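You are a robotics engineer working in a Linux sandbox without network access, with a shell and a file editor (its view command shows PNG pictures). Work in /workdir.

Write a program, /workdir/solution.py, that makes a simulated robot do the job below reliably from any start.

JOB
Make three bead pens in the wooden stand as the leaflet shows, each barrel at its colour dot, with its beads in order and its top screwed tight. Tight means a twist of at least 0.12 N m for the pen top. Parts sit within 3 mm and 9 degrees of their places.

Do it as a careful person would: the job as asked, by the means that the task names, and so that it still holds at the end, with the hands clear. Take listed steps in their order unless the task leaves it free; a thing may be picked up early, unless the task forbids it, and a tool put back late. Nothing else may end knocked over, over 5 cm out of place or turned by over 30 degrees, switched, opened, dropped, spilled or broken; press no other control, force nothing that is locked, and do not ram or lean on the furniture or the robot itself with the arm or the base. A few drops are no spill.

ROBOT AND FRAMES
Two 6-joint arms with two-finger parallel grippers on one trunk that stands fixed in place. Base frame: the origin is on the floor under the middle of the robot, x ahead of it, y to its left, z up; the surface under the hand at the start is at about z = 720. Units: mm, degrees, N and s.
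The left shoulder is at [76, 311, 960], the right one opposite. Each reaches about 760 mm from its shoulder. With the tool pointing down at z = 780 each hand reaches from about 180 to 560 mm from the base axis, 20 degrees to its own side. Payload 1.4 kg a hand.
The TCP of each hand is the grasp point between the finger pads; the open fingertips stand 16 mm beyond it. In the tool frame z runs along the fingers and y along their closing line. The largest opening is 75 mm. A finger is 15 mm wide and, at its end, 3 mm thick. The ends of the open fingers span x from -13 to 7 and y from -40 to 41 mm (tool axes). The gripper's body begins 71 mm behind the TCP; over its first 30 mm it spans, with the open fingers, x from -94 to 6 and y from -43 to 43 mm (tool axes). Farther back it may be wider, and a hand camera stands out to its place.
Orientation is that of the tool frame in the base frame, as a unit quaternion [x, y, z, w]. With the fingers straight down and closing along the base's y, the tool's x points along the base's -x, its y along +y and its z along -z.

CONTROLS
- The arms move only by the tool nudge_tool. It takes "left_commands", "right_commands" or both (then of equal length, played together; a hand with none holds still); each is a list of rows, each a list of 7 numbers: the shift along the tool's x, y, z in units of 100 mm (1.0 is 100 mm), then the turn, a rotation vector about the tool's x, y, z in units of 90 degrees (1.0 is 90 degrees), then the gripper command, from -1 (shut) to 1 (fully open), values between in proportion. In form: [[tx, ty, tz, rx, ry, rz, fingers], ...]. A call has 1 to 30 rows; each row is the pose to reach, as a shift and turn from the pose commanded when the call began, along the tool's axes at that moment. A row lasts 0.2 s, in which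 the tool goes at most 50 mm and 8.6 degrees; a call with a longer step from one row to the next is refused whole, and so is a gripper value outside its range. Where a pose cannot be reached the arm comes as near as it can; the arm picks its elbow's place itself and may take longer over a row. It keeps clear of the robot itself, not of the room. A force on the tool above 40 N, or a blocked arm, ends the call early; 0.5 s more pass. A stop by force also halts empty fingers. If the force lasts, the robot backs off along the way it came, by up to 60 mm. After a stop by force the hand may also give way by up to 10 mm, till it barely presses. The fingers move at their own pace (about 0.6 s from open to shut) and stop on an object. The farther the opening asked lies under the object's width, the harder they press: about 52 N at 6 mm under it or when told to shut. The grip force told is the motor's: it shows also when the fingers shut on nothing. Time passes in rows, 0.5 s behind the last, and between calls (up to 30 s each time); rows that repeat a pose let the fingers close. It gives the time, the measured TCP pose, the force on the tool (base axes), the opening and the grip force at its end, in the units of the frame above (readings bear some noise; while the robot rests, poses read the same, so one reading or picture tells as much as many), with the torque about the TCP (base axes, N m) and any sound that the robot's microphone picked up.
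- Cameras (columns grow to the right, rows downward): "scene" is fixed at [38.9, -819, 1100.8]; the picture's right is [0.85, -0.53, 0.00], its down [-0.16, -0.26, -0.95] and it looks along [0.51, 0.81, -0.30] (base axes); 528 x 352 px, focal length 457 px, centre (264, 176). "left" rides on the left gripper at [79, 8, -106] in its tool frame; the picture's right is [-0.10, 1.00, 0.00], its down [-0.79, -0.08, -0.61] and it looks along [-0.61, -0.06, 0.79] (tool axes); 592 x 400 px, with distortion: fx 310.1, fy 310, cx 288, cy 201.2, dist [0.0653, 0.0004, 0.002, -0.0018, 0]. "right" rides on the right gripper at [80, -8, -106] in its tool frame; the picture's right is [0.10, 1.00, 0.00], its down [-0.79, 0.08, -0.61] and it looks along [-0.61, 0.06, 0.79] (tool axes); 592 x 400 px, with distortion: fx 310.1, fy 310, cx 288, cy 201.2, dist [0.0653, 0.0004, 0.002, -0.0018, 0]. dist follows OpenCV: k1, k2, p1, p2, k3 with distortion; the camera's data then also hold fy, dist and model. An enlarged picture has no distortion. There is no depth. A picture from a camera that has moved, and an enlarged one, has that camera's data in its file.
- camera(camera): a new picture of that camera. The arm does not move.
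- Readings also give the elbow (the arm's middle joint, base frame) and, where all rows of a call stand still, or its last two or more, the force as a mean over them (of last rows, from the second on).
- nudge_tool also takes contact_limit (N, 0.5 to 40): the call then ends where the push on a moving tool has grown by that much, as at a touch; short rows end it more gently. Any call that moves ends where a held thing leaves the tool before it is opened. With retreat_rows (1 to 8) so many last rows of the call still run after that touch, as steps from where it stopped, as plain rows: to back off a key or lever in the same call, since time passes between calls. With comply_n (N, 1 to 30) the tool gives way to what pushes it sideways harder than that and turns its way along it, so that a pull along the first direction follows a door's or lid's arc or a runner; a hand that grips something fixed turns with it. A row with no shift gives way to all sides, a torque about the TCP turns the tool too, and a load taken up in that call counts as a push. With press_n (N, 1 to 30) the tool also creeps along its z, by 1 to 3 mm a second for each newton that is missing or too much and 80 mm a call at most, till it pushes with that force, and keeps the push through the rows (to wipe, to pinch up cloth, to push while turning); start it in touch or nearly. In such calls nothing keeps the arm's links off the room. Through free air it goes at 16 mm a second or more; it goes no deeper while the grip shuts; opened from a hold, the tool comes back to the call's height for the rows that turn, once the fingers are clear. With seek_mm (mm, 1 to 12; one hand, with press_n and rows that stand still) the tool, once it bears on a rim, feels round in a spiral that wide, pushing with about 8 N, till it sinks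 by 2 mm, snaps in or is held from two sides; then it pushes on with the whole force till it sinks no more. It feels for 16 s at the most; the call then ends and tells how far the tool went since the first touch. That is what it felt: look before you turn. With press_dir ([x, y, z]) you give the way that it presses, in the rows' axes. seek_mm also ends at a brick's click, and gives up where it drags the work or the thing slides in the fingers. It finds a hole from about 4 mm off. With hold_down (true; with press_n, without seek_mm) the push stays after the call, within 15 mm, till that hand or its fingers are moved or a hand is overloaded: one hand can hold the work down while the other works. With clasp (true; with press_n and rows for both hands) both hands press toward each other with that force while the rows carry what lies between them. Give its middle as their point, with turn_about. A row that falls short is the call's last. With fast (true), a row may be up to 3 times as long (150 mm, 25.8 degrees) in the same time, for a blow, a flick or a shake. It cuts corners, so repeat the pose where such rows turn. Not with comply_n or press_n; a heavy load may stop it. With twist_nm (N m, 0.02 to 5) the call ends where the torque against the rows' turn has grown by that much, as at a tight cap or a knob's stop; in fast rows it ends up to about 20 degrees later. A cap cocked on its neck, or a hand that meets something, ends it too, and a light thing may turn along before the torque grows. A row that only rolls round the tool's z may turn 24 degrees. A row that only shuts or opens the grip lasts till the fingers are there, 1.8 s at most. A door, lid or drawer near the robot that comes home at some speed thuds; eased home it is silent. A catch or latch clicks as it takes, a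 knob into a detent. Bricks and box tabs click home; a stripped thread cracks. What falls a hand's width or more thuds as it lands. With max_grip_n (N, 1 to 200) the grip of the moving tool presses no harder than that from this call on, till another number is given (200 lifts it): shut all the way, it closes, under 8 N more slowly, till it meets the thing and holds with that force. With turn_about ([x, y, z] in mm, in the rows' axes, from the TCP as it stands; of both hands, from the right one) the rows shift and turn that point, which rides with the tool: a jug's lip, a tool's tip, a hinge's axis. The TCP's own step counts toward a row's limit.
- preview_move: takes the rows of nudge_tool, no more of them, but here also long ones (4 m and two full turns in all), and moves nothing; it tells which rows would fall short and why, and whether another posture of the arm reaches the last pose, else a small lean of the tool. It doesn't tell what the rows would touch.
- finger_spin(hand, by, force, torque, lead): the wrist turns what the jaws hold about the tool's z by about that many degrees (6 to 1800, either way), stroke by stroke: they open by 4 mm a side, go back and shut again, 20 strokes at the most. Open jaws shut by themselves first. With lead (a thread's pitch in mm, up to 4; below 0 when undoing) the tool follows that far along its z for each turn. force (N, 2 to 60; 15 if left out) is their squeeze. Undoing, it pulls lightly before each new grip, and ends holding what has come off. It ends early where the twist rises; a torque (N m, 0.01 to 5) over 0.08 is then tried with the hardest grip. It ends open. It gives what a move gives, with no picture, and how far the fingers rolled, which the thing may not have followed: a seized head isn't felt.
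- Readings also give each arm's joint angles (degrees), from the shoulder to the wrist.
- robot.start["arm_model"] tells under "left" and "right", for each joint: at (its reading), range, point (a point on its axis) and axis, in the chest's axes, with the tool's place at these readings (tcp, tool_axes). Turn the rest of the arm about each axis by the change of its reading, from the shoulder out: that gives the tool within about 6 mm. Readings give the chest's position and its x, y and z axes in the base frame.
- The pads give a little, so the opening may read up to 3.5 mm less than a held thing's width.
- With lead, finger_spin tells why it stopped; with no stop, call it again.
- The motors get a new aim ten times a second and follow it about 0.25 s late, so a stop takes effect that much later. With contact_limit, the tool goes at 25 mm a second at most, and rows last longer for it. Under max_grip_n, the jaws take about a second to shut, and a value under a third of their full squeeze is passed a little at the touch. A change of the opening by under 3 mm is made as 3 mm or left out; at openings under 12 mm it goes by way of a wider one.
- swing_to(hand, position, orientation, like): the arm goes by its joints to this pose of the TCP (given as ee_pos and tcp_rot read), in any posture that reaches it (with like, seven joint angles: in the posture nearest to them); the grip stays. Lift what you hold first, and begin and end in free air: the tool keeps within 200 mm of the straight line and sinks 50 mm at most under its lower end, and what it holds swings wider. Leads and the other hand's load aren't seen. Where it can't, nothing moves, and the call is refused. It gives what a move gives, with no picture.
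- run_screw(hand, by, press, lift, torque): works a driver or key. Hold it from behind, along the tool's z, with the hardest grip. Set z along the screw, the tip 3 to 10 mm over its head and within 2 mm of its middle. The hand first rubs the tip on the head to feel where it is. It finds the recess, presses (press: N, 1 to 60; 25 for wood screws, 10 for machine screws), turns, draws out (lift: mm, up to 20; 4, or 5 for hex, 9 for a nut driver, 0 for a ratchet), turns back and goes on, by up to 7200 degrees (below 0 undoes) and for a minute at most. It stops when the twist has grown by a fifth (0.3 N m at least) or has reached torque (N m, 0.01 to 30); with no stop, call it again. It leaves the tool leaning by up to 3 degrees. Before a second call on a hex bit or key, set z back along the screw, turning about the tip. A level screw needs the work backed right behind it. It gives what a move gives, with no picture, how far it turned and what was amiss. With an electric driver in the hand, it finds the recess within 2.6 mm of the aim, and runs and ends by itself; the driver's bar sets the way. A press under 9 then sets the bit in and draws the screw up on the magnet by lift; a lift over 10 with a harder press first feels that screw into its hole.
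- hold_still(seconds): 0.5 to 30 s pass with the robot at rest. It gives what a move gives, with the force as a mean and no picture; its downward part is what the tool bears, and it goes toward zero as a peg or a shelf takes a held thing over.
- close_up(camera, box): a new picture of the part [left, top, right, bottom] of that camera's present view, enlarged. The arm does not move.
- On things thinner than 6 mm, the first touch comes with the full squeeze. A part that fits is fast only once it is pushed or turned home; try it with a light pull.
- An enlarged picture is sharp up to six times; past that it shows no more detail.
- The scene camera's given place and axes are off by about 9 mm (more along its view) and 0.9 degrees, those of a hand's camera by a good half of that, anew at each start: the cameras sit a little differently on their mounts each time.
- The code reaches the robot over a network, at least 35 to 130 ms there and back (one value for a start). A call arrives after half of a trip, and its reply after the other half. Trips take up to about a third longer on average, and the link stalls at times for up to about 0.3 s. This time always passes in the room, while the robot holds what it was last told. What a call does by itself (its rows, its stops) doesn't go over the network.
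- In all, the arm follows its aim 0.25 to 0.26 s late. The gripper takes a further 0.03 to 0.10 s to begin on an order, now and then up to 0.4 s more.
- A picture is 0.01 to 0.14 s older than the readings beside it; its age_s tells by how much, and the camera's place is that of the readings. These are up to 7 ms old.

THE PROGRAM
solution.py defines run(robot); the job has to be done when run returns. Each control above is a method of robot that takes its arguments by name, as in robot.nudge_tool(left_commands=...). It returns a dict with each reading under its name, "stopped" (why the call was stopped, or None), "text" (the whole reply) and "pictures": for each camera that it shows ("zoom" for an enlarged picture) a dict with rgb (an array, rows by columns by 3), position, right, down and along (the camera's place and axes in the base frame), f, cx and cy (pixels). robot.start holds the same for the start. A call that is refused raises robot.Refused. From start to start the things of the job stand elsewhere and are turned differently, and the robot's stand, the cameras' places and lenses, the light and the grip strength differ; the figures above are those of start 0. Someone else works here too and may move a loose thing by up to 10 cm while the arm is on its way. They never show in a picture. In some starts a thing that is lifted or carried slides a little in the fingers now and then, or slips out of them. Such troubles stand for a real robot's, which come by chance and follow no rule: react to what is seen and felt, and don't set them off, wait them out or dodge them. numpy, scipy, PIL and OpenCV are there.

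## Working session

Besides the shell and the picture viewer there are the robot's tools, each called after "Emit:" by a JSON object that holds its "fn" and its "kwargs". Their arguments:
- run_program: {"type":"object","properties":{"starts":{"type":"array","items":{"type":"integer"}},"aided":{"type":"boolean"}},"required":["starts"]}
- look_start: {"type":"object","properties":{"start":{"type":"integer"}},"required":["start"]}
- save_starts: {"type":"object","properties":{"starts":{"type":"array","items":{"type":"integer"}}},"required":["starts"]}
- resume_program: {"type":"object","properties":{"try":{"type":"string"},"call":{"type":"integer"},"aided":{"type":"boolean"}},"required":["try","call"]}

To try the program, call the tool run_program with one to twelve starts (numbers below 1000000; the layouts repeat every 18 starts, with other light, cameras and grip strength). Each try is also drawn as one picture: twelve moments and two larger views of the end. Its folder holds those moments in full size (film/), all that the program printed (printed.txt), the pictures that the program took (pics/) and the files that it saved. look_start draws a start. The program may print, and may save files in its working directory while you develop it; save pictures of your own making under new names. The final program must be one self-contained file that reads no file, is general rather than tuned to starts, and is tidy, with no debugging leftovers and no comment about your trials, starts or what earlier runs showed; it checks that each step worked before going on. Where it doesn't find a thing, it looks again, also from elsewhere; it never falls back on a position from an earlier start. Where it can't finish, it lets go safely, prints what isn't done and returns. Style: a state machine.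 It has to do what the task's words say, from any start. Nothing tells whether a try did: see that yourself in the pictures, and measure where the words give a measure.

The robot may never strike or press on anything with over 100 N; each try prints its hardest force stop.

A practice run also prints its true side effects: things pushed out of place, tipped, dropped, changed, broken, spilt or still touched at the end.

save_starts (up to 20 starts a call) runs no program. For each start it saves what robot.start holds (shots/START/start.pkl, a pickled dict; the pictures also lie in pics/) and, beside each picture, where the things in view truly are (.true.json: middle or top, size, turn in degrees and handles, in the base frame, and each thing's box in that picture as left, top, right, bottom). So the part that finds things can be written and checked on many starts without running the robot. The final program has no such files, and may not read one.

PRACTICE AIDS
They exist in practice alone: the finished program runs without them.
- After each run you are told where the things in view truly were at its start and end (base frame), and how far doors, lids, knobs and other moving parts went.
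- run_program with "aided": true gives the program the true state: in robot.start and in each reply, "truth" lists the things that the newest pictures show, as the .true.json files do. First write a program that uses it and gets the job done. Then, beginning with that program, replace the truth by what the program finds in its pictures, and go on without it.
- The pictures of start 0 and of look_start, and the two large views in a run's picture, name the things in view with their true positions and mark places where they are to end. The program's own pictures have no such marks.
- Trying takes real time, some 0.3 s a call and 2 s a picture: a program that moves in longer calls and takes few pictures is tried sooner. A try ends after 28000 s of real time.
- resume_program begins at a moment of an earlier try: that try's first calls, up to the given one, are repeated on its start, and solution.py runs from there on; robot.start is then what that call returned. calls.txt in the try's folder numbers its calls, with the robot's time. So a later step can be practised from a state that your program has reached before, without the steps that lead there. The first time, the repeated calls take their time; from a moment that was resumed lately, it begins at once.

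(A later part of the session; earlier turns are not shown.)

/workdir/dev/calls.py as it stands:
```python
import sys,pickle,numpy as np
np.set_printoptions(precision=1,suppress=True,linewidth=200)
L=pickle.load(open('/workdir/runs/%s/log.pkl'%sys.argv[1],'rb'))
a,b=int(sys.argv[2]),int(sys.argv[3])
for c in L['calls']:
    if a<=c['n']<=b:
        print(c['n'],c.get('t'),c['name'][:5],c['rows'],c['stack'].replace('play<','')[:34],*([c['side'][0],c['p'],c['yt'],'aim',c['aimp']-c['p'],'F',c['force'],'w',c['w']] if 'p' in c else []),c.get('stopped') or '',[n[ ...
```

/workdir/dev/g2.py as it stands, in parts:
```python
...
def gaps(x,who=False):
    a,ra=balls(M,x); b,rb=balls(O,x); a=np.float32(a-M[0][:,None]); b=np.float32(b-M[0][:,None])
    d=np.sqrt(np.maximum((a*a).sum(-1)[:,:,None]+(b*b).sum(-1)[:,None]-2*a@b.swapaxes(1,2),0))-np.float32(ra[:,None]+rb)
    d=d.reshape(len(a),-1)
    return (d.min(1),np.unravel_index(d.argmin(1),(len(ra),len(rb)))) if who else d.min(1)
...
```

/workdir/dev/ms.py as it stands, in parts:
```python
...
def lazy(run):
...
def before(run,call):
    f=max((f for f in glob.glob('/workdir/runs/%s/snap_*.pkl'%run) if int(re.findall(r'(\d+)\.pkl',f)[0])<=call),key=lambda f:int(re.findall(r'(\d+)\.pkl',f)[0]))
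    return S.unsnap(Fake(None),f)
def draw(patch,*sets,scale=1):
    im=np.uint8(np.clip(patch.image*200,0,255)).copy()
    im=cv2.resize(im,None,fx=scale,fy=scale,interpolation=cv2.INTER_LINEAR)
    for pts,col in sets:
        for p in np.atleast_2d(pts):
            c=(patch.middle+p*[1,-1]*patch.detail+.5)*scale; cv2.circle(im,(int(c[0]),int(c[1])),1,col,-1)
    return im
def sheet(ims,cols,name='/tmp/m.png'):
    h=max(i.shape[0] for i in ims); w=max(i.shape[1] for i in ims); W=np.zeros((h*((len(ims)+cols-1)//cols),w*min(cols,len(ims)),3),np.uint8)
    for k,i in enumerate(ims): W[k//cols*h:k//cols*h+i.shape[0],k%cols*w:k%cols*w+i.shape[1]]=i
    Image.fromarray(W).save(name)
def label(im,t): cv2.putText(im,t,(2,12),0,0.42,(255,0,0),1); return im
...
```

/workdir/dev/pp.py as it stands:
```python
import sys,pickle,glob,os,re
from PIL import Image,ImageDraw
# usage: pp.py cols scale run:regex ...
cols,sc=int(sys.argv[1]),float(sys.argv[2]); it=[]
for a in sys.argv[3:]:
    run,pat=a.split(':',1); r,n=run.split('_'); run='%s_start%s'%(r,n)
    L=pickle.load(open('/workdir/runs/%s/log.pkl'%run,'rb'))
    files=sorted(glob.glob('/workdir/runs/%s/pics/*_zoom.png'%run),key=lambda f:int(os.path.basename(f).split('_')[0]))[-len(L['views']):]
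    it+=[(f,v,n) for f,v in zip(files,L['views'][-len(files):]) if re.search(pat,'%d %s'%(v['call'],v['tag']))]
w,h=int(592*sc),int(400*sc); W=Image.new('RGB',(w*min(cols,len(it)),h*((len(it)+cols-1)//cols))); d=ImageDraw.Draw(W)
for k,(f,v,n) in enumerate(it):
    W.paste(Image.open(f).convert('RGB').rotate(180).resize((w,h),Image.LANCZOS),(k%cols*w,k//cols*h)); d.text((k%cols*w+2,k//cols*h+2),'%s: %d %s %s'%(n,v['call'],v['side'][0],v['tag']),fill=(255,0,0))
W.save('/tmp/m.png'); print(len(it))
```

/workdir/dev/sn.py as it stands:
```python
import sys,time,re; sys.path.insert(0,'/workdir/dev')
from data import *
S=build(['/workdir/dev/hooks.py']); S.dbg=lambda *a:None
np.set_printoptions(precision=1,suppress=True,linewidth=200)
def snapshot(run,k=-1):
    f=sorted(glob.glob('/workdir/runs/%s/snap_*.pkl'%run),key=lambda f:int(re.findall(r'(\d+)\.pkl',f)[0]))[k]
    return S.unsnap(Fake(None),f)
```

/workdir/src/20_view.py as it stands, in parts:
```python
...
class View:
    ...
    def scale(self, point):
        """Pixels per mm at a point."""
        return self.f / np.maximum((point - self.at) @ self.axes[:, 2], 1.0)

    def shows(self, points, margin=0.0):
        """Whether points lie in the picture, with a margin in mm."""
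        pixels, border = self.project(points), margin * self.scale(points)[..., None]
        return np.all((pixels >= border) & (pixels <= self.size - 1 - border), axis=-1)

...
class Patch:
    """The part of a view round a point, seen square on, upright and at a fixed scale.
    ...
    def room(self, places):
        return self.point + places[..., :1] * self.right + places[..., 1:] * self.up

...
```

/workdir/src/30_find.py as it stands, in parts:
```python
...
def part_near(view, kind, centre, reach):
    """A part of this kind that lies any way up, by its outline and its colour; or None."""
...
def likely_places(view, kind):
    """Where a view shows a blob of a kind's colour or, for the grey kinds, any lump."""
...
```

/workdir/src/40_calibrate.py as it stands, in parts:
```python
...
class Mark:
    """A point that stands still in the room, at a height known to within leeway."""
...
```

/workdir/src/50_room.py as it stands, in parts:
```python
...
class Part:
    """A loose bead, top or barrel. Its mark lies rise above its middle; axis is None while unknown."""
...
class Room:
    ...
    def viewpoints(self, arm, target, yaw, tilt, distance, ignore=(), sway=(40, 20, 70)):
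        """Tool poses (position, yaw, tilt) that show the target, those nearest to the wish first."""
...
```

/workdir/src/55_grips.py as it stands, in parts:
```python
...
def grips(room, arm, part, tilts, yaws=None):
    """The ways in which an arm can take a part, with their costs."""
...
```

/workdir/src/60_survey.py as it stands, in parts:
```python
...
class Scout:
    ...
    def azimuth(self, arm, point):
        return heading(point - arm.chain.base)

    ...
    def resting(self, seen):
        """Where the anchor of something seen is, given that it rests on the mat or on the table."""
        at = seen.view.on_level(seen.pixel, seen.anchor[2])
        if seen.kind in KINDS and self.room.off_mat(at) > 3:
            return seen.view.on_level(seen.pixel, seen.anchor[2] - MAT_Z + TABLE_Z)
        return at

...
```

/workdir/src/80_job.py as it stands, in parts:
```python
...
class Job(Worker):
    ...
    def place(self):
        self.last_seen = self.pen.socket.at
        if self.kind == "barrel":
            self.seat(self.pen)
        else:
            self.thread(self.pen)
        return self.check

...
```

View /tmp/m.png

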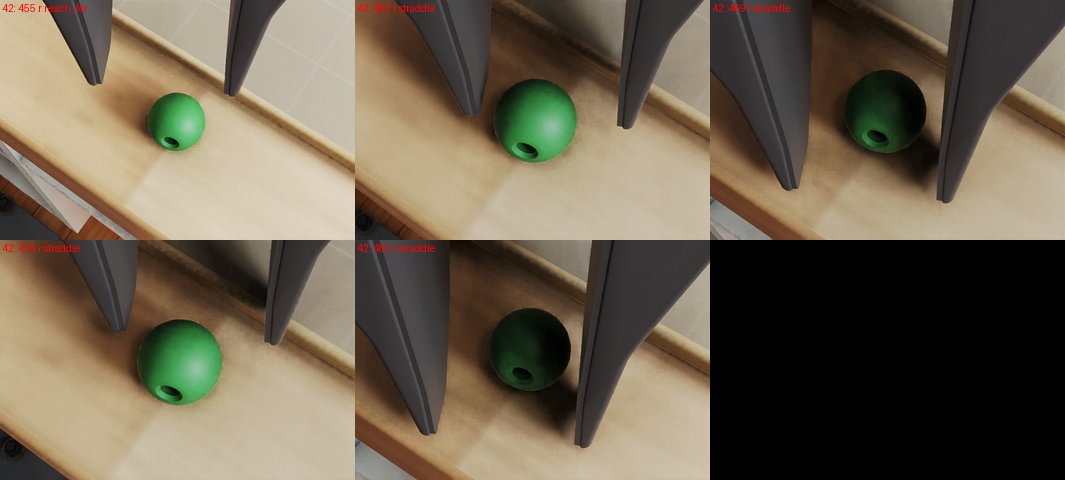

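```bash
cd /workdir/dev; grep -n -A28 "STATE locate teal blue" ../runs/035_start39/dbg.txt | head -40 | cut -c1-150; head -12 ../runs/035_start39/dbg.txt | cut -c1-150; python3 - <<'EOF'
from ms import *
L,V,view=lazy('035_start39')
T=[t for c in L['calls'] for t in (c.get('truth') or []) if t['centre'][0]<200]
print({(t['name'],tuple(t['centre'])) for t in T})
j=before('035_start39',300); print(j.room.origin,[ (p.kind,p.centre) for p in j.room.parts])
at=np.array([171,-226,727.]); ims=[]
for n in V:
    if n<310:
        v=view(n)
        if v.shows(at,-15):
            p=S.Patch(v,at,(40,40),2.5); ims.append(label(draw(p),'%d %s %s'%(n,v.tag,v.arm.side[0]))); print(n,v.at,v.scale(at))
sheet(ims,6)
EOF
```

```text
68: 182 STATE locate teal blue 319.80
69- 206 study blue [ 322.9 -328.2  733. ] 0.38
70- 208 study blue [ 322.6 -328.7  733. ] 0.44
71- 210 study blue [ 323.5 -331.2  733. ] 0.43
72- 210   axis [0.85, -0.49, 0.19] 0.43 -0.01 [0.4 0.4]
73- 232 study blue [ 322.9 -329.6  733. ] 0.38
74- 234 study blue [ 322.8 -328.6  733. ] 0.44
75- 236 study blue [ 323.6 -331.2  733. ] 0.42
76- 236   axis [0.91, -0.16, 0.37] 0.43 0.00 [0.4 0.4]
77- 264 study blue [ 324.2 -323.8  733. ] 0.38
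78- 266 study blue [ 322.4 -332.   733. ] 0.44
79- 268 study blue [ 323.6 -331.4  733. ] 0.43
80- 268   axis [0.93, 0.0, 0.37] 0.43 0.00 [0.4 0.4]
81- 296 study blue [ 324.1 -333.3  733. ] 0.38
82- 298 study blue [ 328.9 -331.9  733. ] 0.47
83- 300 study blue [ 323.5 -330.9  733. ] 0.43
84- 300   axis [0.91, -0.16, 0.37] 0.43 -0.00 [0.4 0.4]
85- 300 TROUBLE no blue part is to be found
86- 300 STATE recover teal blue 476.80
87- 300 STATE look_again teal blue 476.80
88: 300 STATE locate teal blue 476.80
89- 324 study blue [ 321.9 -327.7  733. ] 0.38
90- 326 study blue [ 322.6 -331.6  733. ] 0.44
91- 328 study blue [ 323.6 -331.   733. ] 0.43
92- 328   axis [0.85, 0.49, 0.19] 0.44 -0.01 [0.4 0.4]
93- 350 study blue [ 324.3 -329.9  733. ] 0.38
94- 352 study blue [ 322.4 -328.5  733. ] 0.45
95- 354 study blue [ 323.9 -331.4  733. ] 0.42
96- 354   axis [0.91, -0.16, 0.37] 0.43 0.00 [0.4 0.4]
97- 408 study blue [ 324.  -330.7  733. ] 0.37
98- 410 study blue [ 322.3 -331.9  733. ] 0.44
99- 412 study blue [ 323.4 -331.   733. ] 0.42
100- 412   axis [0.91, 0.16, 0.37] 0.43 0.00 [0.4 0.4]
101- 412 TROUBLE no blue part is to be found
102- 412 STATE recover teal blue 618.80
103- 412 STATE look_again teal blue 618.80
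104: 412 STATE locate teal blue 618.80
105- 436 study blue [ 322.5 -327.9  733. ] 0.39
106- 438 study blue [ 322.5 -328.9  733. ] 0.43
107- 440 study blue [ 323.5 -331.   733. ] 0.43
   0 STATE look_round None None 0.00
  54 study blue [ 325.8 -331.2  733. ] 0.39
  56 study blue [ 322.6 -328.1  733. ] 0.43
  58 study blue [ 323.7 -331.4  733. ] 0.45
  58   axis [0.91, -0.16, 0.37] 0.44 -0.00 [0.4 0.4]
  60 study top [ 284.2 -174.1  733. ] 0.51
  62 study top [ 284.9 -172.4  733. ] 0.50
  64 study top [ 285.5 -172.1  733. ] 0.60
  64   axis [0.0, 0.0, 1.0] 0.61 0.00 [0.6 0.6]
  67 study top [268.   37.7 733. ] 0.48
  69 study top [269.5  37.4 733. ] 0.47
  71 study top [267.9  36.1 733. ] 0.61
{('round bead', (171.0, -226.0, 727.0)), ('round bead', (196.0, -408.0, 727.0))}
[358.6 -50.9   0. ] [('teal', array([339.1,  95.8, 733. ])), ('white', array([311.9, 180.2, 733. ])), ('gold', array([249.7, 137.9, 730.1])), ('yellow', array([404.4, 213.5, 732.9])), ('red', array([420.5, 124.8, 733. ])), ('pink', array([ 230., -267.,  733.])), ('black', array([311.3, 246.5, 730.1])), ('purple', array([250.6, 192.6, 733. ])), ('green', array([ 185.7, -410.2,  727. ])), ('gold', array([272.3, 284. , 730. ])), ('top', array([ 284.9, -173. ,  733. ])), ('top', array([269. ,  36. , 732.8])), ('top', array([207.2, -44. , 733.1]))]
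24 [ 141.8  107.7 1033.9] 0.8270841358867874
28 [275.6 130.8 910.2] 0.9440400606737842
29 [275.6 130.8 910.2] 2.2505772190463924
46 [ 129.8 -192.4 1036.1] 1.222696952079377
47 [ 129.8 -192.4 1036.1] 2.9148910314073926
197 [ 137.5  106.9 1030.1] 0.823915913671476
201 [260.1 149.3 927.5] 0.8675346133764733
202 [260.1 149.3 927.5] 2.06818939040129
224 [ 123.5 -190.5 1030.4] 1.2353256012433385
225 [ 123.5 -190.5 1030.4] 2.9449975399123978
239 [442.7 129.2 982.1] 0.7889784241740688
255 [ 172.   264.  1012.9] 0.6063466684534999
259 [281.7  42.2 982.4] 0.8404215719965787
286 [ 123.9 -340.4 1015.8] 1.0709586270129259
288 [ 123.9 -340.4 1015.8] 2.554837304731025
```

View /tmp/m.png

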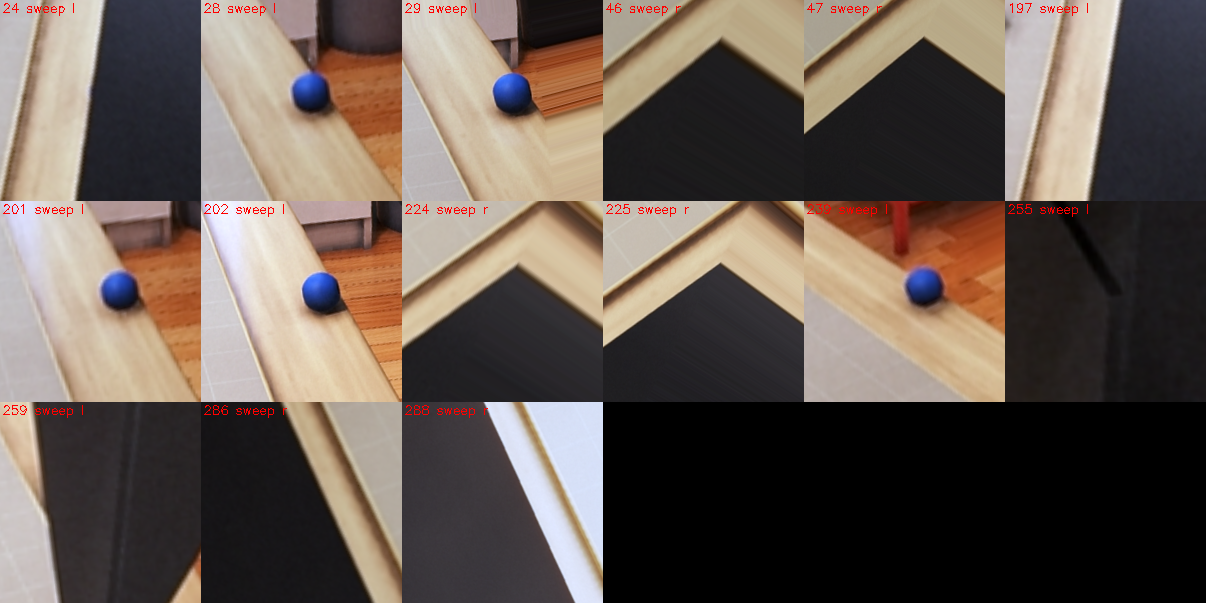

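```bash
cd /workdir/dev; python3 - <<'EOF'
from ms import *
L,V,view=lazy('035_start39')
j=before('035_start39',300); room=j.room
for n in (28,29,201,202,239):
    v=view(n); v.arm.errors=j.arms[0].errors; v.place()
    pl=S.likely_places(v,'blue'); print(n,pl[:4],room.gaps(pl[:4]) if len(pl) else '',[ (s:=S.part_near(v,'blue',a,6)) and (round(s.score,2),j.resting(s)) for a in pl[:4]])
for at in ([171,-226,727.],[162,-228,727.]):
  at=np.array(at)
  for arm in j.arms:
    for sw in (0,55,-55,100,-100):
        print(arm.side,sw,next(room.viewpoints(arm,at,j.azimuth(arm,at)+sw,5,200,sway=(30,25,60)),None))
  part=S.Part('blue',S.Mark(at,1),0,S.UP)
  for arm in j.arms:
    g=sorted(S.grips(room,arm,part,np.arange(-50,61,5)),key=lambda g:g.cost); print(arm.side,[(round(x.yaw),x.tilt,round(x.cost)) for x in g[:12]])
print(j.arms[1].chain.limits)
EOF
```

```text
28 [[ 164. -226.  733.]
 [ 324. -318.  733.]
 [ 333. -371.  733.]
 [ 328. -237.  733.]] [68.2 97.2 88.  67.7] [(np.float32(0.72), array([ 160.7, -234. ,  727. ])), None, None, None]
29 [[ 163.  -227.9  733. ]
 [ 328.  -233.9  733. ]] [68.1 65.1] [(np.float32(0.75), array([ 160.7, -233.8,  727. ])), None]
201 [[ 164. -225.  733.]
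 [ 326. -317.  733.]
 [ 327. -237.  733.]] [68.7 95.2 67.1] [(np.float32(0.76), array([ 161.4, -232.6,  727. ])), None, None]
202 [[ 163. -227.  733.]
 [ 327. -233.  733.]] [68.6 63.8] [(np.float32(0.76), array([ 161.3, -232.3,  727. ])), None]
239 [[ 163. -224.  733.]
 [ 327. -319.  733.]
 [ 332. -246.  733.]
 [ 334. -371.  733.]] [70.  94.2 77.4 87. ] [(np.float32(0.76), array([ 157.9, -229.9,  727. ])), (np.float32(0.36), array([ 324.2, -323.8,  733. ])), None, None]
left 0 None
left 55 None
left -55 None
left 100 None
left -100 None
right 0 (array([ 206.9, -208.8,  829.6]), np.float64(26.15431725222094), np.float64(-20.0))
right 55 None
right -55 (array([ 208. , -239.8,  799.6]), np.float64(-21.34568274777906), np.float64(-20.0))
right 100 None
right -100 (array([ 203.6, -247.9,  769.6]), np.float64(-36.34568274777905), np.float64(-20.0))
left [(22, np.int64(-25), 5), (22, np.int64(-30), 5), (22, np.int64(-20), 7), (32, np.int64(-30), 8), (32, np.int64(-25), 14), (22, np.int64(-15), 16)]
right [(24, np.int64(-30), 0), (14, np.int64(-25), 0), (24, np.int64(-25), 0), (14, np.int64(-20), 1), (4, np.int64(-25), 1), (4, np.int64(-20), 2), (14, np.int64(-30), 2), (-6, np.int64(-20), 2), (-16, np.int64(-20), 3), (24, np.int64(-20), 4), (34, np.int64(-30), 4), (-36, np.int64(-35), 5)]
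left 0 None
left 55 None
left -55 None
left 100 None
left -100 None
right 0 None
right 55 None
right -55 None
right 100 None
right -100 None
left [(21, np.int64(-30), 15)]
right [(5, np.int64(-25), 1), (15, np.int64(-35), 1), (15, np.int64(-30), 2), (5, np.int64(-20), 3), (5, np.int64(-30), 3), (-5, np.int64(-20), 3), (-5, np.int64(-25), 6), (5, np.int64(-35), 9), (15, np.int64(-25), 9), (-15, np.int64(-25), 9), (25, np.int64(-30), 12), (5, np.int64(-15), 13)]
[[-148.  173.]
 [ -88.  118.]
 [   2.  175.]
 [ -88.   88.]
 [   2.  178.]
 [-118.  118.]]
```

```bash
cd /workdir/dev; awk '$1>=655 && $1<=775' ../runs/035_start41/dbg.txt | cut -c1-200; python3 pp.py 6 0.36 035_41:'^(6[789]\d|7[0-7]\d) '
```

```text
 655   bead below 0.84 [4.3 0.5]
 655   bead below 0.75 [-1.2  2.8]
 655   measure own 0.62 [-1.8  0.6 -1.9] arc 0.15 [-1.8  1. ] agree 0.17 hold [ 0. -0. -0.] tip [ 4.7 -4.7 -4.9] rel [-0.2 -0.  -1.4]
 658   measure own 0.64 [-1.7  0.3 -2.4] arc 0.14 [-1.8  1. ] agree 0.15 hold [ 0.1 -0.   0. ] tip [ 5.2 -5.1 -4. ] rel [ 0.3 -0.5  3.8]
 660  sunk True [-3.7  2.4 -0.8]
 662   bead below 0.84 [-2.7  0.3]
 662   bead below 0.71 [ 1.2 -1.7]
 662   measure own 0.62 [-2.1  0.6 -2.3] arc 0.14 [-1.4  1. ] agree 0.04 hold [ 0.1 -0.1 -0.1] tip [ 3.  -3.4 -4. ] rel [ 0.7 -0.5 -8.9]
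 664 STATE check purple black 999.30
 665 check black 0.63 [ 6.  -3.1] gap 0.03 rod None
 665 STATE choose purple black 999.30
 665 STATE locate pink top 999.30
 665 STATE fetch pink top 999.30
 665 grip top True right [237.1  26.1 727.5] 71.53 25 25 0.10
 668 confirm by outline top 0.65
 668 confirm top 0.65 [2.5 5.1 0. ]
 674 low top 0.71 [-0.4  1.6] -0.35
 674   miss [0.5 0.1 0. ]
 675 grip 11.30 22.30
 677 STATE place pink top 1023.60
 682   bead below 0.77 [ 3.8 -4.5]
 682   bead below 0.83 [-4.7 -4.3]
 682   measure own 0.65 [-4.4 -1.9 -3.7] arc 0.09 [ 0.1 -2.8] agree 0.98 hold [ 0.1  0.3 -0.5] tip [-5.2  0.1 -3.5] rel [ 1.5 -4.1 14.8]
 685   hover True was 5.5
 687   bead below 0.75 [-0.8  0.3]
 687   bead below 0.83 [0.3 0.5]
 687   measure own 0.69 [-4.1 -1.7 -3.2] arc 0.09 [-2.5  0.3] agree 0.79 hold [ 0.1  0.1 -0.2] tip [-4.7  0.2 -3.5] rel [0.1 0.8 5.3]
 691  sunk False [-0.8 -2.3  2.4]
 693   bead below 0.75 [-2.2  0.5]
 693   bead below 0.66 [0.4 2. ]
 693   measure own 0.69 [-2.9 -1.4 -1.6] arc 0.08 [3.  2.6] agree 0.12 hold [ 0.   0.1 -0.1] tip [-3.2  2.  -3.5] rel [-1.2 -0.5 -1.9]
 696   bead below 0.77 [0.4 0.9]
 696   bead below 0.74 [-0.4  0.7]
 696   measure own 0.61 [-2.9 -1.1 -2.3] arc 0.08 [ 2.4 -0.5] agree 0.81 hold [-0.   0.  -0.1] tip [-3.7  1.9 -3.5] rel [-0.4  0.3 -0.4]
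 702   hover True was 0.5
 704   bead below 0.77 [-0.8  1.6]
 704   bead below 0.83 [0.8 1.4]
 704   measure own 0.71 [-2.3 -1.  -1.8] arc 0.10 [ 0.2 -2.8] agree 1.02 hold [ 0.  -0.   0.1] tip [-2.8  1.7 -2.2] rel [0.1 0.7 4.4]
 708  sunk False [-2.1 -3.2  3.3]
 710   bead below 0.77 [-3.5  0. ]
 710   bead below 0.67 [1.  2.4]
 710   measure own 0.68 [-1.5 -0.8 -0.8] arc 0.09 [3.  2.6] agree 0.09 hold [0. 0. 0.] tip [-0.2  4.1 -2.2] rel [-0.5  0.  -2.4]
 713   bead below 0.76 [0.5 0.2]
 713   bead below 0.73 [-0.3  0.9]
 713   measure own 0.64 [-1.3 -0.9 -0.3] arc 0.09 [3.  1.4] agree 0.32 hold [-0.   0.  -0.1] tip [-0.6  3.8 -2.2] rel [ 0.6  0.6 -0.4]
 717   hover True was 0.5
 719   bead below 0.75 [-0.5  0.5]
 719   bead below 0.82 [-0.5  1. ]
 719   measure own 0.62 [-1.4 -0.6 -1. ] arc 0.11 [3.  2.8] agree 0.18 hold [0.1 0.  0.1] tip [-0.7  4.5 -2.2] rel [1.4 1.2 2.3]
 723  sunk False [-2.7 -2.8  2.9]
 725   bead below 0.76 [-3.1  0.6]
 725   bead below 0.70 [1.3 2.3]
 725   measure own 0.59 [-0.5 -0.4 -0.2] arc 0.10 [ 3.  -0.2] agree 0.85 hold [-0.  0. -0.] tip [ 1.8  6.3 -2.2] rel [ 1.1  0.9 -2. ]
 728   bead below 0.75 [0.4 0.7]
 728   bead below 0.82 [-0.7  0.6]
 728   measure own 0.61 [-0.9  0.  -1.4] arc 0.10 [-2.3 -0.8] agree 0.32 hold [-0.1 -0.  -0. ] tip [ 1.1  6.5 -2.2] rel [ 2.1  1.6 -0.7]
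 738   hover True was 3.9
 740   bead below 0.76 [0.3 1. ]
 740   bead below 0.83 [-0.2  0.6]
 740   measure own 0.70 [-0.3  0.1 -0.7] arc 0.10 [ 3. -3.] agree 1.82 hold [0. 0. 0.] tip [ 0.9  6.4 -1.2] rel [ 0.8 -0.6  4.3]
 744   hover True was 1.1
 746   bead below 0.74 [-0.1  0.1]
 746   bead below 0.83 [0.  0.1]
 746   measure own 0.69 [ 0.2  0.4 -0.4] arc 0.11 [ 3.  -2.9] agree 1.77 hold [ 0.  0. -0.] tip [ 1.1  6.4 -1.2] rel [-0.3 -0.6  4.3]
 750  sunk False [-4.  -4.2  1.8]
 752   bead below 0.76 [-1.3 -0.1]
 752   bead below 0.65 [0.5 0.8]
 752   measure own 0.65 [0.5 0.3 0.2] arc 0.14 [ 3.  -2.3] agree 1.58 hold [-0. -0. -0.] tip [ 2.2  7.2 -1.2] rel [-0.8 -1.2 -2.7]
 755   bead below 0.76 [-0.1  0. ]
 755   bead below 0.82 [-0.5  0.5]
 755   measure own 0.63 [-0.   0.5 -1.1] arc 0.11 [3.  2.8] agree 0.18 hold [-0.  0. -0.] tip [ 2.   7.9 -1.2] rel [-0.3 -0.7  3.1]
 758   hover True was 1.7
 760   bead below 0.74 [0.1 0.3]
 760   bead below 0.83 [-0.2  0.2]
 760   measure own 0.69 [ 0.1  0.5 -0.8] arc 0.12 [ 3.  -2.8] agree 1.77 hold [ 0.  -0.   0.1] tip [ 2.1  8.1 -1. ] rel [-0.2  0.8  4.8]
 765  sunk False [-3.8 -4.3  2.7]
 767   bead below 0.77 [-1.6 -0.2]
 767   bead below 0.70 [1.  0.6]
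 767   measure own 0.62 [0.8 0.6 0.2] arc 0.09 [2.8 1. ] agree 0.40 hold [-0.   0.  -0.1] tip [ 3.5  8.8 -1. ] rel [-0.   0.9 -3. ]
 769 STATE check pink top 1115.10
 770 check top 0.22 [-1.  -5.8] gap 0.14 rod None
 773 check top 0.39 [ 0.2 -2.9] gap 0.07 rod None
 773 STATE choose pink top 1121.80
 773 STATE locate teal top 1121.80
 773 STATE fetch teal top 1121.80
 773 grip top True left [261.3 -91.8 732.9] -62.80 20 20 0.15
 775 confirm by outline top 0.61
 775 confirm top 0.61 [-1.5 -5.1  0. ]
36
```

View /tmp/m.png

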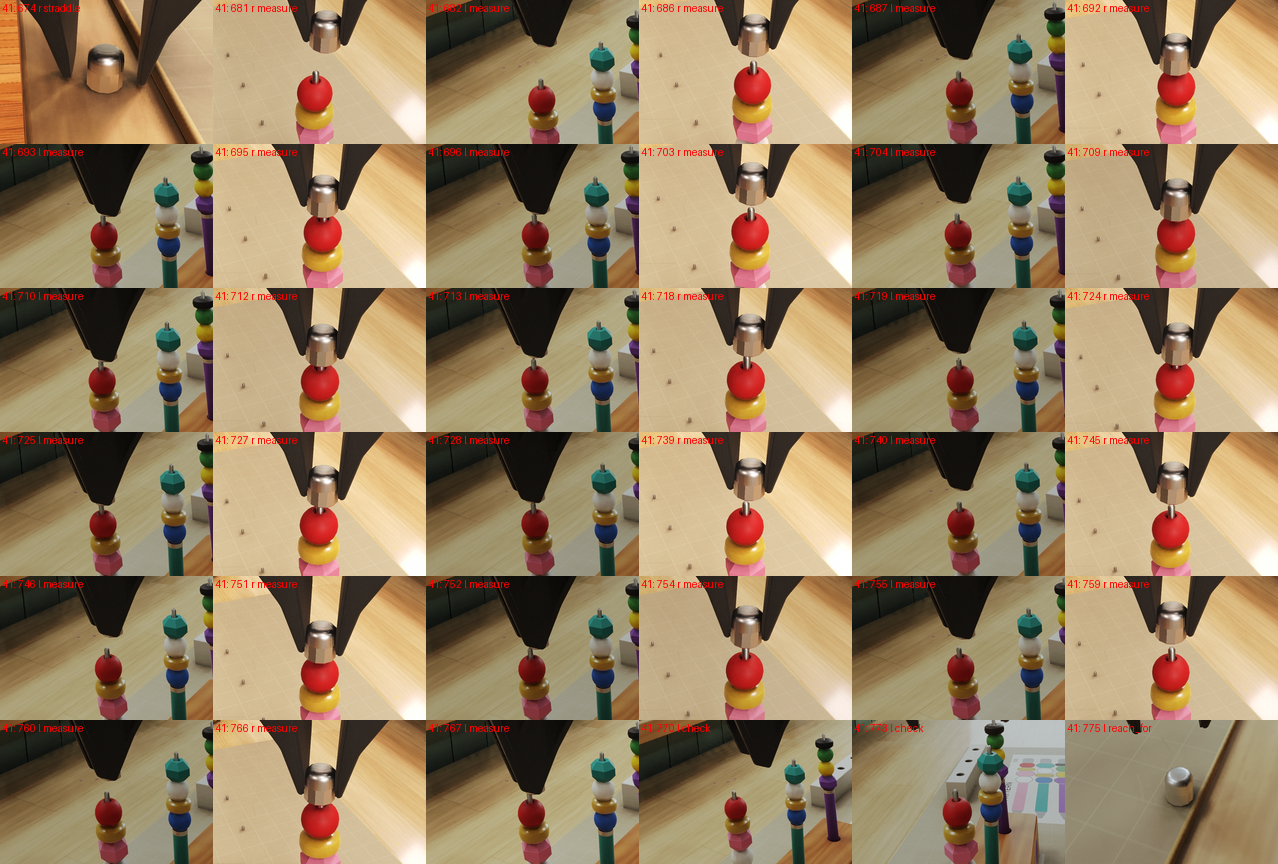

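```bash
cd /workdir/dev; grep -h -E "holder|stance|  top " ../runs/035_start*/dbg.txt | cut -c1-170 | awk '{k=$2 $3 $4 $5; if(k!=l)print; l=k}' | head -50; python3 pp.py 6 0.36 035_45:'^(86\d|64[34]) ' 035_41:'^(85\d) ' 035_36:'^(56[34]) ' 035_38:'^(96[01]) ' 035_47:'^85[56] ' 035_53:'^74[23] ' 035_42:'hold_barrel' 035_45:'^81\d '
```

```text
 956 stance left -0.00 5.00 40.00 -40.00
 978 stance left 10.00 5.00 50.00 -30.00
1000 stance left -10.00 5.00 30.00 -50.00
1022 stance left -20.00 5.00 20.00 -60.00
 847 stance left 10.00 10.00 50.00 -30.00
 856 holder [-8.  -0.8  4.1] waist [13.6 -1.2  0.5] True [-0.  -0.8 -0.1] 11.80 58.80 [-1.7  2.1  0.5]
 862 stance left 10.00 10.00 50.00 -30.00
 869 holder [-9.1 -1.1  4.5] waist [15.2 -3.5 -0.2] True [-0.2  0.9  0.3] 11.50 59.10 [-0.8  1.2  0.9]
 875 stance left -0.00 10.00 40.00 -40.00
 885 holder [-2.1  1.1  3.4] waist [ 8.8 -4.9 -0.9] True [ 0.1  1.5 -0. ] 9.20 59.50 [-0.6 -0.3  0.4]
 890   top 0.44 [-6.1  9. ]
 892   top 0.32 [-3.9 -7.2]
 898 stance left -0.00 10.00 40.00 -40.00
 907 holder [-3.2  0.6  3.4] waist [ 9.2 -3.8 -0.7] True [-0.   0.5  0.2] 9.20 58.90 [-1.3  1.9  0.4]
 911   top 0.34 [-4.5  8.6]
 917 stance left -10.00 10.00 30.00 -50.00
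 928 holder [-1.9  0.4  2.6] waist [ 7.7 -5.1 -0.6] True [ 0.1 -0.4  0.7] 9.20 58.90 [-0.2 -0.5  0.1]
 932   top 0.36 [-1.1  7.9]
 934   top 0.36 [-1.4  1.9]
 971 stance left -10.00 10.00 30.00 -50.00
 978 holder [5.  2.  0.2] waist [ 0.6 -2.9 -0.6] True [-0.   0.4 -1.2] 9.00 59.10 [ 0.  -0.3  0.3]
 982   top 0.65 [-2.6 -1.5]
 984   top 0.67 [-1.3  1.5]
1034 stance left -20.00 10.00 20.00 -60.00
1045 holder [-2.7  0.6 -0.6] waist [ 1.1 -3.3 -1.1] True [ 0.3 -0.3  1.3] 9.00 58.70 [0.  0.1 0.4]
1048   top 0.58 [-2.8 -2.8]
1050   top 0.67 [-1.6  1.9]
 816 stance right 30.00 5.00 70.00 -10.00
 825 holder [ 1.7  1.1 -1.3] waist [-3.1 -2.4  1.7] True [-0.2 -0.2  0. ] 9.20 54.90 [-0.2 -0.6  1.6]
 828   top 0.67 [ 1.9 -2.6]
 830   top 0.58 [-1.6 -1.9]
 683 stance right 30.00 0.00 70.00 -10.00
 694 holder [-2.8 -2.1  2.6] waist [ 0.7  2.8 -2.4] True [-0.2 -0.4 -0.6] 9.00 58.10 [0.  0.6 0.4]
 697   top 0.70 [-0.1 -1.4]
 699   top 0.72 [-0.3 -0.4]
 864 stance right 0.00 15.00 30.00 -40.00
 851 stance right 10.00 0.00 60.00 -30.00
 861 stance right 0.00 0.00 50.00 -40.00
 870 stance right -10.00 0.00 40.00 -50.00
 879 stance right 20.00 0.00 60.00 -30.00
 964 stance right 0.00 0.00 50.00 -40.00
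 764 stance left 10.00 15.00 40.00 -20.00
 772 holder [-4.   0.5  2. ] waist [ 0.3 -4.1 -1.1] True [-0.2  0.5  1.1] 9.00 58.00 [-2.2  2.6  2. ]
 776   top 0.33 [-0.6  6.1]
 782 stance left 10.00 15.00 40.00 -20.00
 791 holder [-5.7  0.5  0.1] waist [ 0.6 -3.7 -1. ] True [-0.   0.3 -0.7] 9.00 57.90 [-0.8  0.3  0.2]
 795   top 0.37 [ 0.5 -3. ]
 797   top 0.49 [-1.  -0.8]
1018 stance left 10.00 15.00 50.00 -20.00
1027 holder [-3.8  0.4  2.2] waist [ 1.9 -2.7 -1. ] True [0.2 0.7 0.5] 9.10 58.20 [-1.3  1.6  0.3]
21
```

View /tmp/m.png

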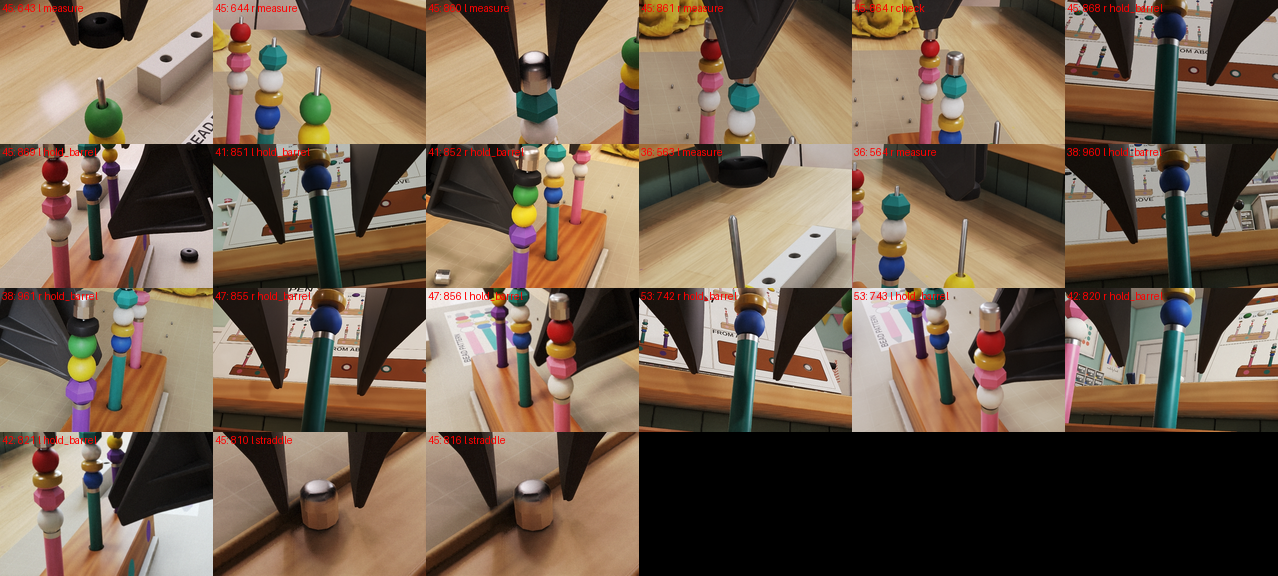

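```bash
cd /workdir/dev; python3 calls.py 035_start45 630 646 | cut -c1-150; awk '$1>=625 && $1<=646' ../runs/035_start45/dbg.txt | cut -c1-200; awk '$1>=790 && $1<=822' ../runs/035_start45/dbg.txt | cut -c1-200;  python3 calls.py 035_start45 803 820 | cut -c1-150; python3 - <<'EOF'
from ms import *
j=before('035_start45',643); print([(p.colour,p.tip) for p in j.room.pens]); print(j.arms[0].errors); print(j.arms[1].errors)
L,V,view=lazy('035_start45'); print(view(644).at)
EOF
```

```text
630 990.3 nudge 5 follow<go<hover<straddle l [465.9 430.4 749.5] [17.9 25.2] aim [ 5.  -0.2 -3.4] F [-2.3 -0.8  2.1] w 28.4  
631 992.1 nudge 6 trim<settle<hover<straddle l [466.2 428.7 749.5] [17.6 25.1] aim [ 3.1 -1.1 -0.1] F [-1.4 -0.2 -0.4] w 28.4  
632 993.7 nudge 5 dip<sink<touch_down<straddle l [464.6 428.2 745.9] [17.6 24.7] aim [-1.8 -1.4 -8.3] F [-0.5 -0.3  1.9] w 28.4  
633 994.9 nudge 3 dip<sink<touch_down<straddle l [463.5 427.8 743.8] [17.6 24.4] aim [-2.2 -1.5 -9. ] F [-1.3 -0.7  1.2] w 28.4  
634 996.2 nudge 3 dip<<genexpr><touch_down<straddle l [462.5 427.5 741.7] [17.7 24.1] aim [-2.7 -1.7 -9.9] F [-1.1 -0.6  1.6] w 28.4  
635 997.4 nudge 3 dip<<genexpr><touch_down<straddle l [462.3 427.4 741.2] [17.7 24. ] aim [ -4.   -2.1 -12.2] F [-2.2 -0.3  3.6] w 28.4  
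636 None close 0 look<straddle<take<fetch<run  
637 998.7 nudge 3 grip<take<fetch<run l [462.5 427.6 741.6] [17.7 24.1] aim [ 2.   0.  -0.6] F [ 1.3  0.8 -0.4] w 16.8  
638 1000.3 nudge 5 follow<go<shift<take l [461.1 428.3 751.8] [17.8 24. ] aim [ 9.   1.6 12. ] F [-0.2  0.1 -2.4] w 16.8  
639 1002.2 nudge 6 follow<go<shift<take l [460.7 428.2 786. ] [17.8 23.7] aim [ 6.9  2.4 12.8] F [-0.3 -0.1 -2.1] w 16.8  
640 1008.5 nudge 27 follow<travel<thread<place l [502.4  37.8 924.1] [-40.4  24.5] aim [ 0.5 -1.4  1.7] F [ 3.1 -1.6  0.8] w 16.4  
641 1010.5 nudge 7 follow<go<thread<place l [505.7  39.9 904.8] [-40.5  24.6] aim [ -0.1   3.3 -16.6] F [ 0.2 -1.   2. ] w 16.4  
642 1016.1 nudge 24 follow<travel<face<watch r [462.5 -61.6 939.7] [64.3 53.5] aim [5.2 7.8 2.2] F [-3.3 -0.7 -0.8] w 28.0  
643 None close 0 look<measure<line_up<thread<place  
644 None close 0 look<measure<line_up<thread<place  
645 1018.5 nudge 8 follow<go<shift<recover l [505.   40.4 929.9] [-40.5  24.6] aim [2.2 0.3 3.4] F [-3.3  1.9 -1.5] w 16.4  
646 1024.3 nudge 15 follow<travel<set_down<move l [440.4  20.  784.2] [-51.3  25.2] aim [ 1.  -6.2 -4. ] F [-3.5  2.6 -0.8] w 16.4  
 625 check teal 0.82 [-0.8 -0.8] gap 0.15 rod None
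 625 STATE choose teal teal 975.30
 625 STATE locate purple black 975.30
 625 STATE fetch purple black 975.30
 625 grip black True left [465.1 428.9 730. ] 17.64 25 25 2.44
 628 confirm black 0.75 [-0.2 -1.5  0. ]
 636 low black 0.62 [-0.4  1. ] -2.42
 636   miss [1.1 0.4 0. ]
 637 grip 16.80 20.90
 639 STATE place purple black 1002.20
 644 TROUBLE the left fingers are not to be seen
 644 STATE recover purple black 1016.10
 645 STATE move purple black 1018.50
 645   spots 1 3.34
 645 set down [441.2  15.6 726. ] -51.71 25 [-0.  0.  1.] [1.7 0.  3.7]
 790  sunk True [-6.1  1.9  1.6]
 792   bead below 0.77 [ 0.7 -1.4]
 792   bead below 0.59 [-0.1 -0.6]
 792   measure own 0.57 [-0.5  0.8  2.3] arc 0.23 [0.3 0.6] agree 0.33 hold [-0.1 -0.  -0.2] tip [-1.2  1.7  0.2] rel [-0.3  0.7 -5.1]
 794 STATE check pink top 1262.30
 795 check top 0.71 [-3.6  0.4] gap 0.05 rod 0.52
 795 STATE choose pink top 1262.30
 795 STATE locate teal top 1262.30
 795 STATE fetch teal top 1262.30
 795 grip top True left [340.9  66.1 727.9] -39.77 20 20 0.00
 798 confirm by outline top 0.65
 798 confirm top 0.65 [-0.9  0.9  0. ]
 804 low top 0.63 [0.1 0.3] 0.40
 804   miss [-4.3  0.3  0. ]
 810 low top 0.62 [-0.   0.4] -0.23
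 810   miss [2.8 0.5 0. ]
 816 low top 0.59 [0.3 0.5] 0.19
 816   miss [-0.5 -1.   0. ]
 817 grip 0.00 40.20
 820 TROUBLE the fingers did not close on the top part
 820 STATE recover teal top 1299.70
 820 STATE look_again teal top 1299.70
 822 study top [340.9  66.1 727. ] 0.61
803 1279.6 nudge 3 dip<sink<touch_down<straddle l [344.2  63.1 744. ] [-39.5  19.2] aim [ -4.4   2.6 -10.4] F [-2.2  1.7  5.7] w 21.2  
804 None close 0 look<straddle<take<fetch<run  
805 1281.2 nudge 4 dip<straddle<take<fetch l [347.4  60.4 751.1] [-39.5  20.3] aim [ 4.5 -4.8  9.6] F [ 0.6  0.7 -2.2] w 21.2  
806 1282.6 nudge 4 follow<go<hover<straddle l [340.5  66.3 747.8] [-39.6  19.9] aim [ 2.7 -2.2  7.7] F [ 2.1 -1.5 -1.1] w 21.2  
807 1284.0 nudge 4 dip<sink<touch_down<straddle l [338.7  67.5 744. ] [-39.6  19.3] aim [-3.4  2.1 -5.8] F [-0.4  0.8  1.9] w 21.2  
808 1285.2 nudge 3 dip<sink<touch_down<straddle l [338.6  67.6 743.8] [-39.6  19.3] aim [-4.7  3.2 -8.4] F [-1.2  0.4  3.6] w 21.2  
809 1286.5 nudge 3 dip<<genexpr><touch_down<straddle l [338.6  67.5 743.4] [-39.6  19.3] aim [ -6.1   4.4 -10.8] F [-2.3  2.   5.8] w 21.2  
810 None close 0 look<straddle<take<fetch<run  
811 1288.0 nudge 4 dip<straddle<take<fetch l [341.4  65.1 749.7] [-39.7  20.3] aim [ 2.7 -3.7  8.7] F [ 1.6 -1.1 -1.4] w 21.2  
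812 1289.8 nudge 6 trim<settle<hover<straddle l [344.   64.4 748.7] [-39.5  20.8] aim [ 1.  -3.4  4.7] F [ 0.1 -0.9 -2.1] w 21.2  
813 1291.3 nudge 4 dip<sink<touch_down<straddle l [342.2  65.9 744.7] [-39.5  20.2] aim [-4.4  1.5 -6.7] F [-0.5  1.4  1. ] w 21.2  
814 1292.5 nudge 3 dip<sink<touch_down<straddle l [341.9  66.1 744.1] [-39.5  20.1] aim [-5.5  2.5 -9. ] F [-1.3  1.9  4.6] w 21.2  
815 1293.7 nudge 3 dip<sink<touch_down<straddle l [341.8  66.2 743.8] [-39.5  20.1] aim [ -6.8   3.6 -11.5] F [-1.5  3.2  6.9] w 21.2  
816 None close 0 look<straddle<take<fetch<run  
817 1295.0 nudge 3 grip<take<fetch<run l [343.1  66.6 744.4] [-39.4  20.2] aim [-3.6 -2.4 -1. ] F [-0.4  1.8  0. ] w 0.0  
818 1296.2 nudge 3 grip<let_go<take<fetch l [343.1  66.6 744.5] [-39.4  20.2] aim [-2.3 -1.7 -0.3] F [0.3 0.3 1.1] w 22.0  
819 1297.9 nudge 5 follow<go<shift<let_go l [342.   65.  757.4] [-39.7  19.9] aim [ 5.1 -4.7 10.4] F [-0.2 -0.4 -1.2] w 22.0  
820 1299.7 nudge 6 follow<go<shift<let_go l [341.2  65.9 792.7] [-39.8  19.7] aim [ 4.8 -6.8 11.6] F [-0.4 -0.7 -2.7] w 22.0  
[('pink', array([505.8, 176.7, 872. ])), ('teal', array([506.8, 106.7, 872. ])), ('purple', array([507.6,  36.7, 872. ]))]
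[-1.5 -0.4 -0.4  2.  -1.5  0.8  0.   0.1  0.1  0.7  0.7  0.  -0.4 -0.2  0.5  1.9 -4.6 -3.1  0.3  0.3 -0. ]
[-0.2 -0.7 -0.2  0.1 -2.9 -0.3  0.   0.1  0.   0.7  0.3  0.  -0.9 -1.1 -0.4 -0.1  8.7  6.4 -0.6 -0.5 -0.3]
[ 406.3 -176.   936.6]
```

```bash
cd /workdir/dev; awk '$1>=820 && $1<=850' ../runs/035_start45/dbg.txt | cut -c1-200; python3 - <<'EOF'
from ms import *
L,V,view=lazy('035_start45')
for c in L['calls']:
    if 797<=c['n']<=850 and c.get('truth'):
        print(c['n'],[(t['centre'],t['tilt']) for t in c['truth'] if 'top' in t['name'] and t['centre'][2]<800])
j=before('035_start45',800); print(j.room.origin)
EOF
python3 pp.py 4 0.54 035_45:'^(79[89]|8[01234]\d) '
```

```text
 820 TROUBLE the fingers did not close on the top part
 820 STATE recover teal top 1299.70
 820 STATE look_again teal top 1299.70
 822 study top [340.9  66.1 727. ] 0.61
 824 study top [334.4  72.8 727. ] 0.71
 826 study top [335.   72.4 727. ] 0.56
 826   axis [0.0, 0.0, 1.0] 0.64 0.00 [0.6 0.6]
 826 STATE locate teal top 1310.10
 826 STATE fetch teal top 1310.10
 826 grip top True left [334.6  72.4 727.3] -39.64 20 20 0.00
 828 confirm by outline top 0.60
 828 confirm top 0.60 [-0.7  1.3  0. ]
 836 low top 0.61 [0.1 0.9] 0.52
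 836   miss [-1.1  0.2  0. ]
 837 grip 11.20 20.50
 839 STATE place teal top 1329.50
 844   bead below 0.83 [0.3 1. ]
 844   bead below 0.81 [0.6 1.6]
 844   measure own 0.62 [0.4 0.7 2.4] arc 0.31 [-0.5  0.3] agree 0.03 hold [ 0.1 -0.1 -1. ] tip [ 0.2 -1.   1.5] rel [ 0.7  0.2 15.9]
 846   hover True was 1.5
 848   bead below 0.84 [-0.5 -0.9]
 848   bead below 0.81 [-0.3 -0.9]
 848   measure own 0.57 [0.1 0.8 2.1] arc 0.31 [-0.1 -0.3] agree 0.14 hold [-0. -0.  0.] tip [ 0.2  0.5 -0. ] rel [ 0.9 -1.7  6.6]
797 [([346.0, 147.0, 726.0], 86)]
798 [([346.0, 147.0, 726.0], 86)]
799 [([346.0, 147.0, 726.0], 86)]
800 [([346.0, 147.0, 726.0], 86)]
801 [([346.0, 147.0, 726.0], 86)]
802 [([346.0, 147.0, 726.0], 86)]
803 [([346.0, 147.0, 726.0], 86)]
804 [([346.0, 147.0, 726.0], 86)]
805 [([346.0, 147.0, 726.0], 86)]
806 [([346.0, 147.0, 726.0], 86)]
807 [([346.0, 147.0, 726.0], 86)]
808 [([346.0, 147.0, 726.0], 86)]
809 [([346.0, 147.0, 726.0], 86)]
810 [([346.0, 147.0, 726.0], 86)]
811 [([346.0, 147.0, 726.0], 86)]
812 [([346.0, 147.0, 726.0], 86)]
813 [([346.0, 147.0, 726.0], 86)]
814 [([346.0, 147.0, 726.0], 86)]
815 [([346.0, 147.0, 726.0], 86)]
816 [([346.0, 147.0, 726.0], 86)]
817 [([346.0, 147.0, 726.0], 86)]
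818 [([346.0, 147.0, 726.0], 86)]
819 [([346.0, 147.0, 726.0], 86)]
820 [([346.0, 147.0, 726.0], 86)]
821 [([346.0, 147.0, 726.0], 86)]
822 [([346.0, 147.0, 726.0], 86)]
823 [([346.0, 147.0, 726.0], 86)]
824 [([346.0, 147.0, 726.0], 86)]
825 [([346.0, 147.0, 726.0], 86)]
826 [([346.0, 147.0, 726.0], 86)]
827 [([346.0, 147.0, 726.0], 86)]
828 [([346.0, 147.0, 726.0], 86)]
829 [([346.0, 147.0, 726.0], 86)]
830 [([346.0, 147.0, 726.0], 86)]
831 [([346.0, 147.0, 726.0], 86)]
832 [([346.0, 147.0, 726.0], 86)]
833 [([346.0, 147.0, 726.0], 86)]
834 [([346.0, 147.0, 726.0], 86)]
835 [([346.0, 147.0, 726.0], 86)]
836 [([346.0, 147.0, 726.0], 86)]
837 [([346.0, 147.0, 726.0], 86)]
838 [([346.0, 147.0, 726.0], 86)]
839 [([346.0, 147.0, 726.0], 86)]
840 [([346.0, 147.0, 726.0], 86)]
841 [([346.0, 147.0, 726.0], 86)]
842 [([346.0, 147.0, 726.0], 86)]
843 [([346.0, 147.0, 726.0], 86)]
844 [([346.0, 147.0, 726.0], 86)]
845 [([346.0, 147.0, 726.0], 86)]
846 [([346.0, 147.0, 726.0], 86)]
847 [([346.0, 147.0, 726.0], 86)]
848 [([346.0, 147.0, 726.0], 86)]
849 [([346.0, 147.0, 726.0], 86)]
850 [([346.0, 147.0, 726.0], 86)]
[506.2 106.3   0. ]
13
```

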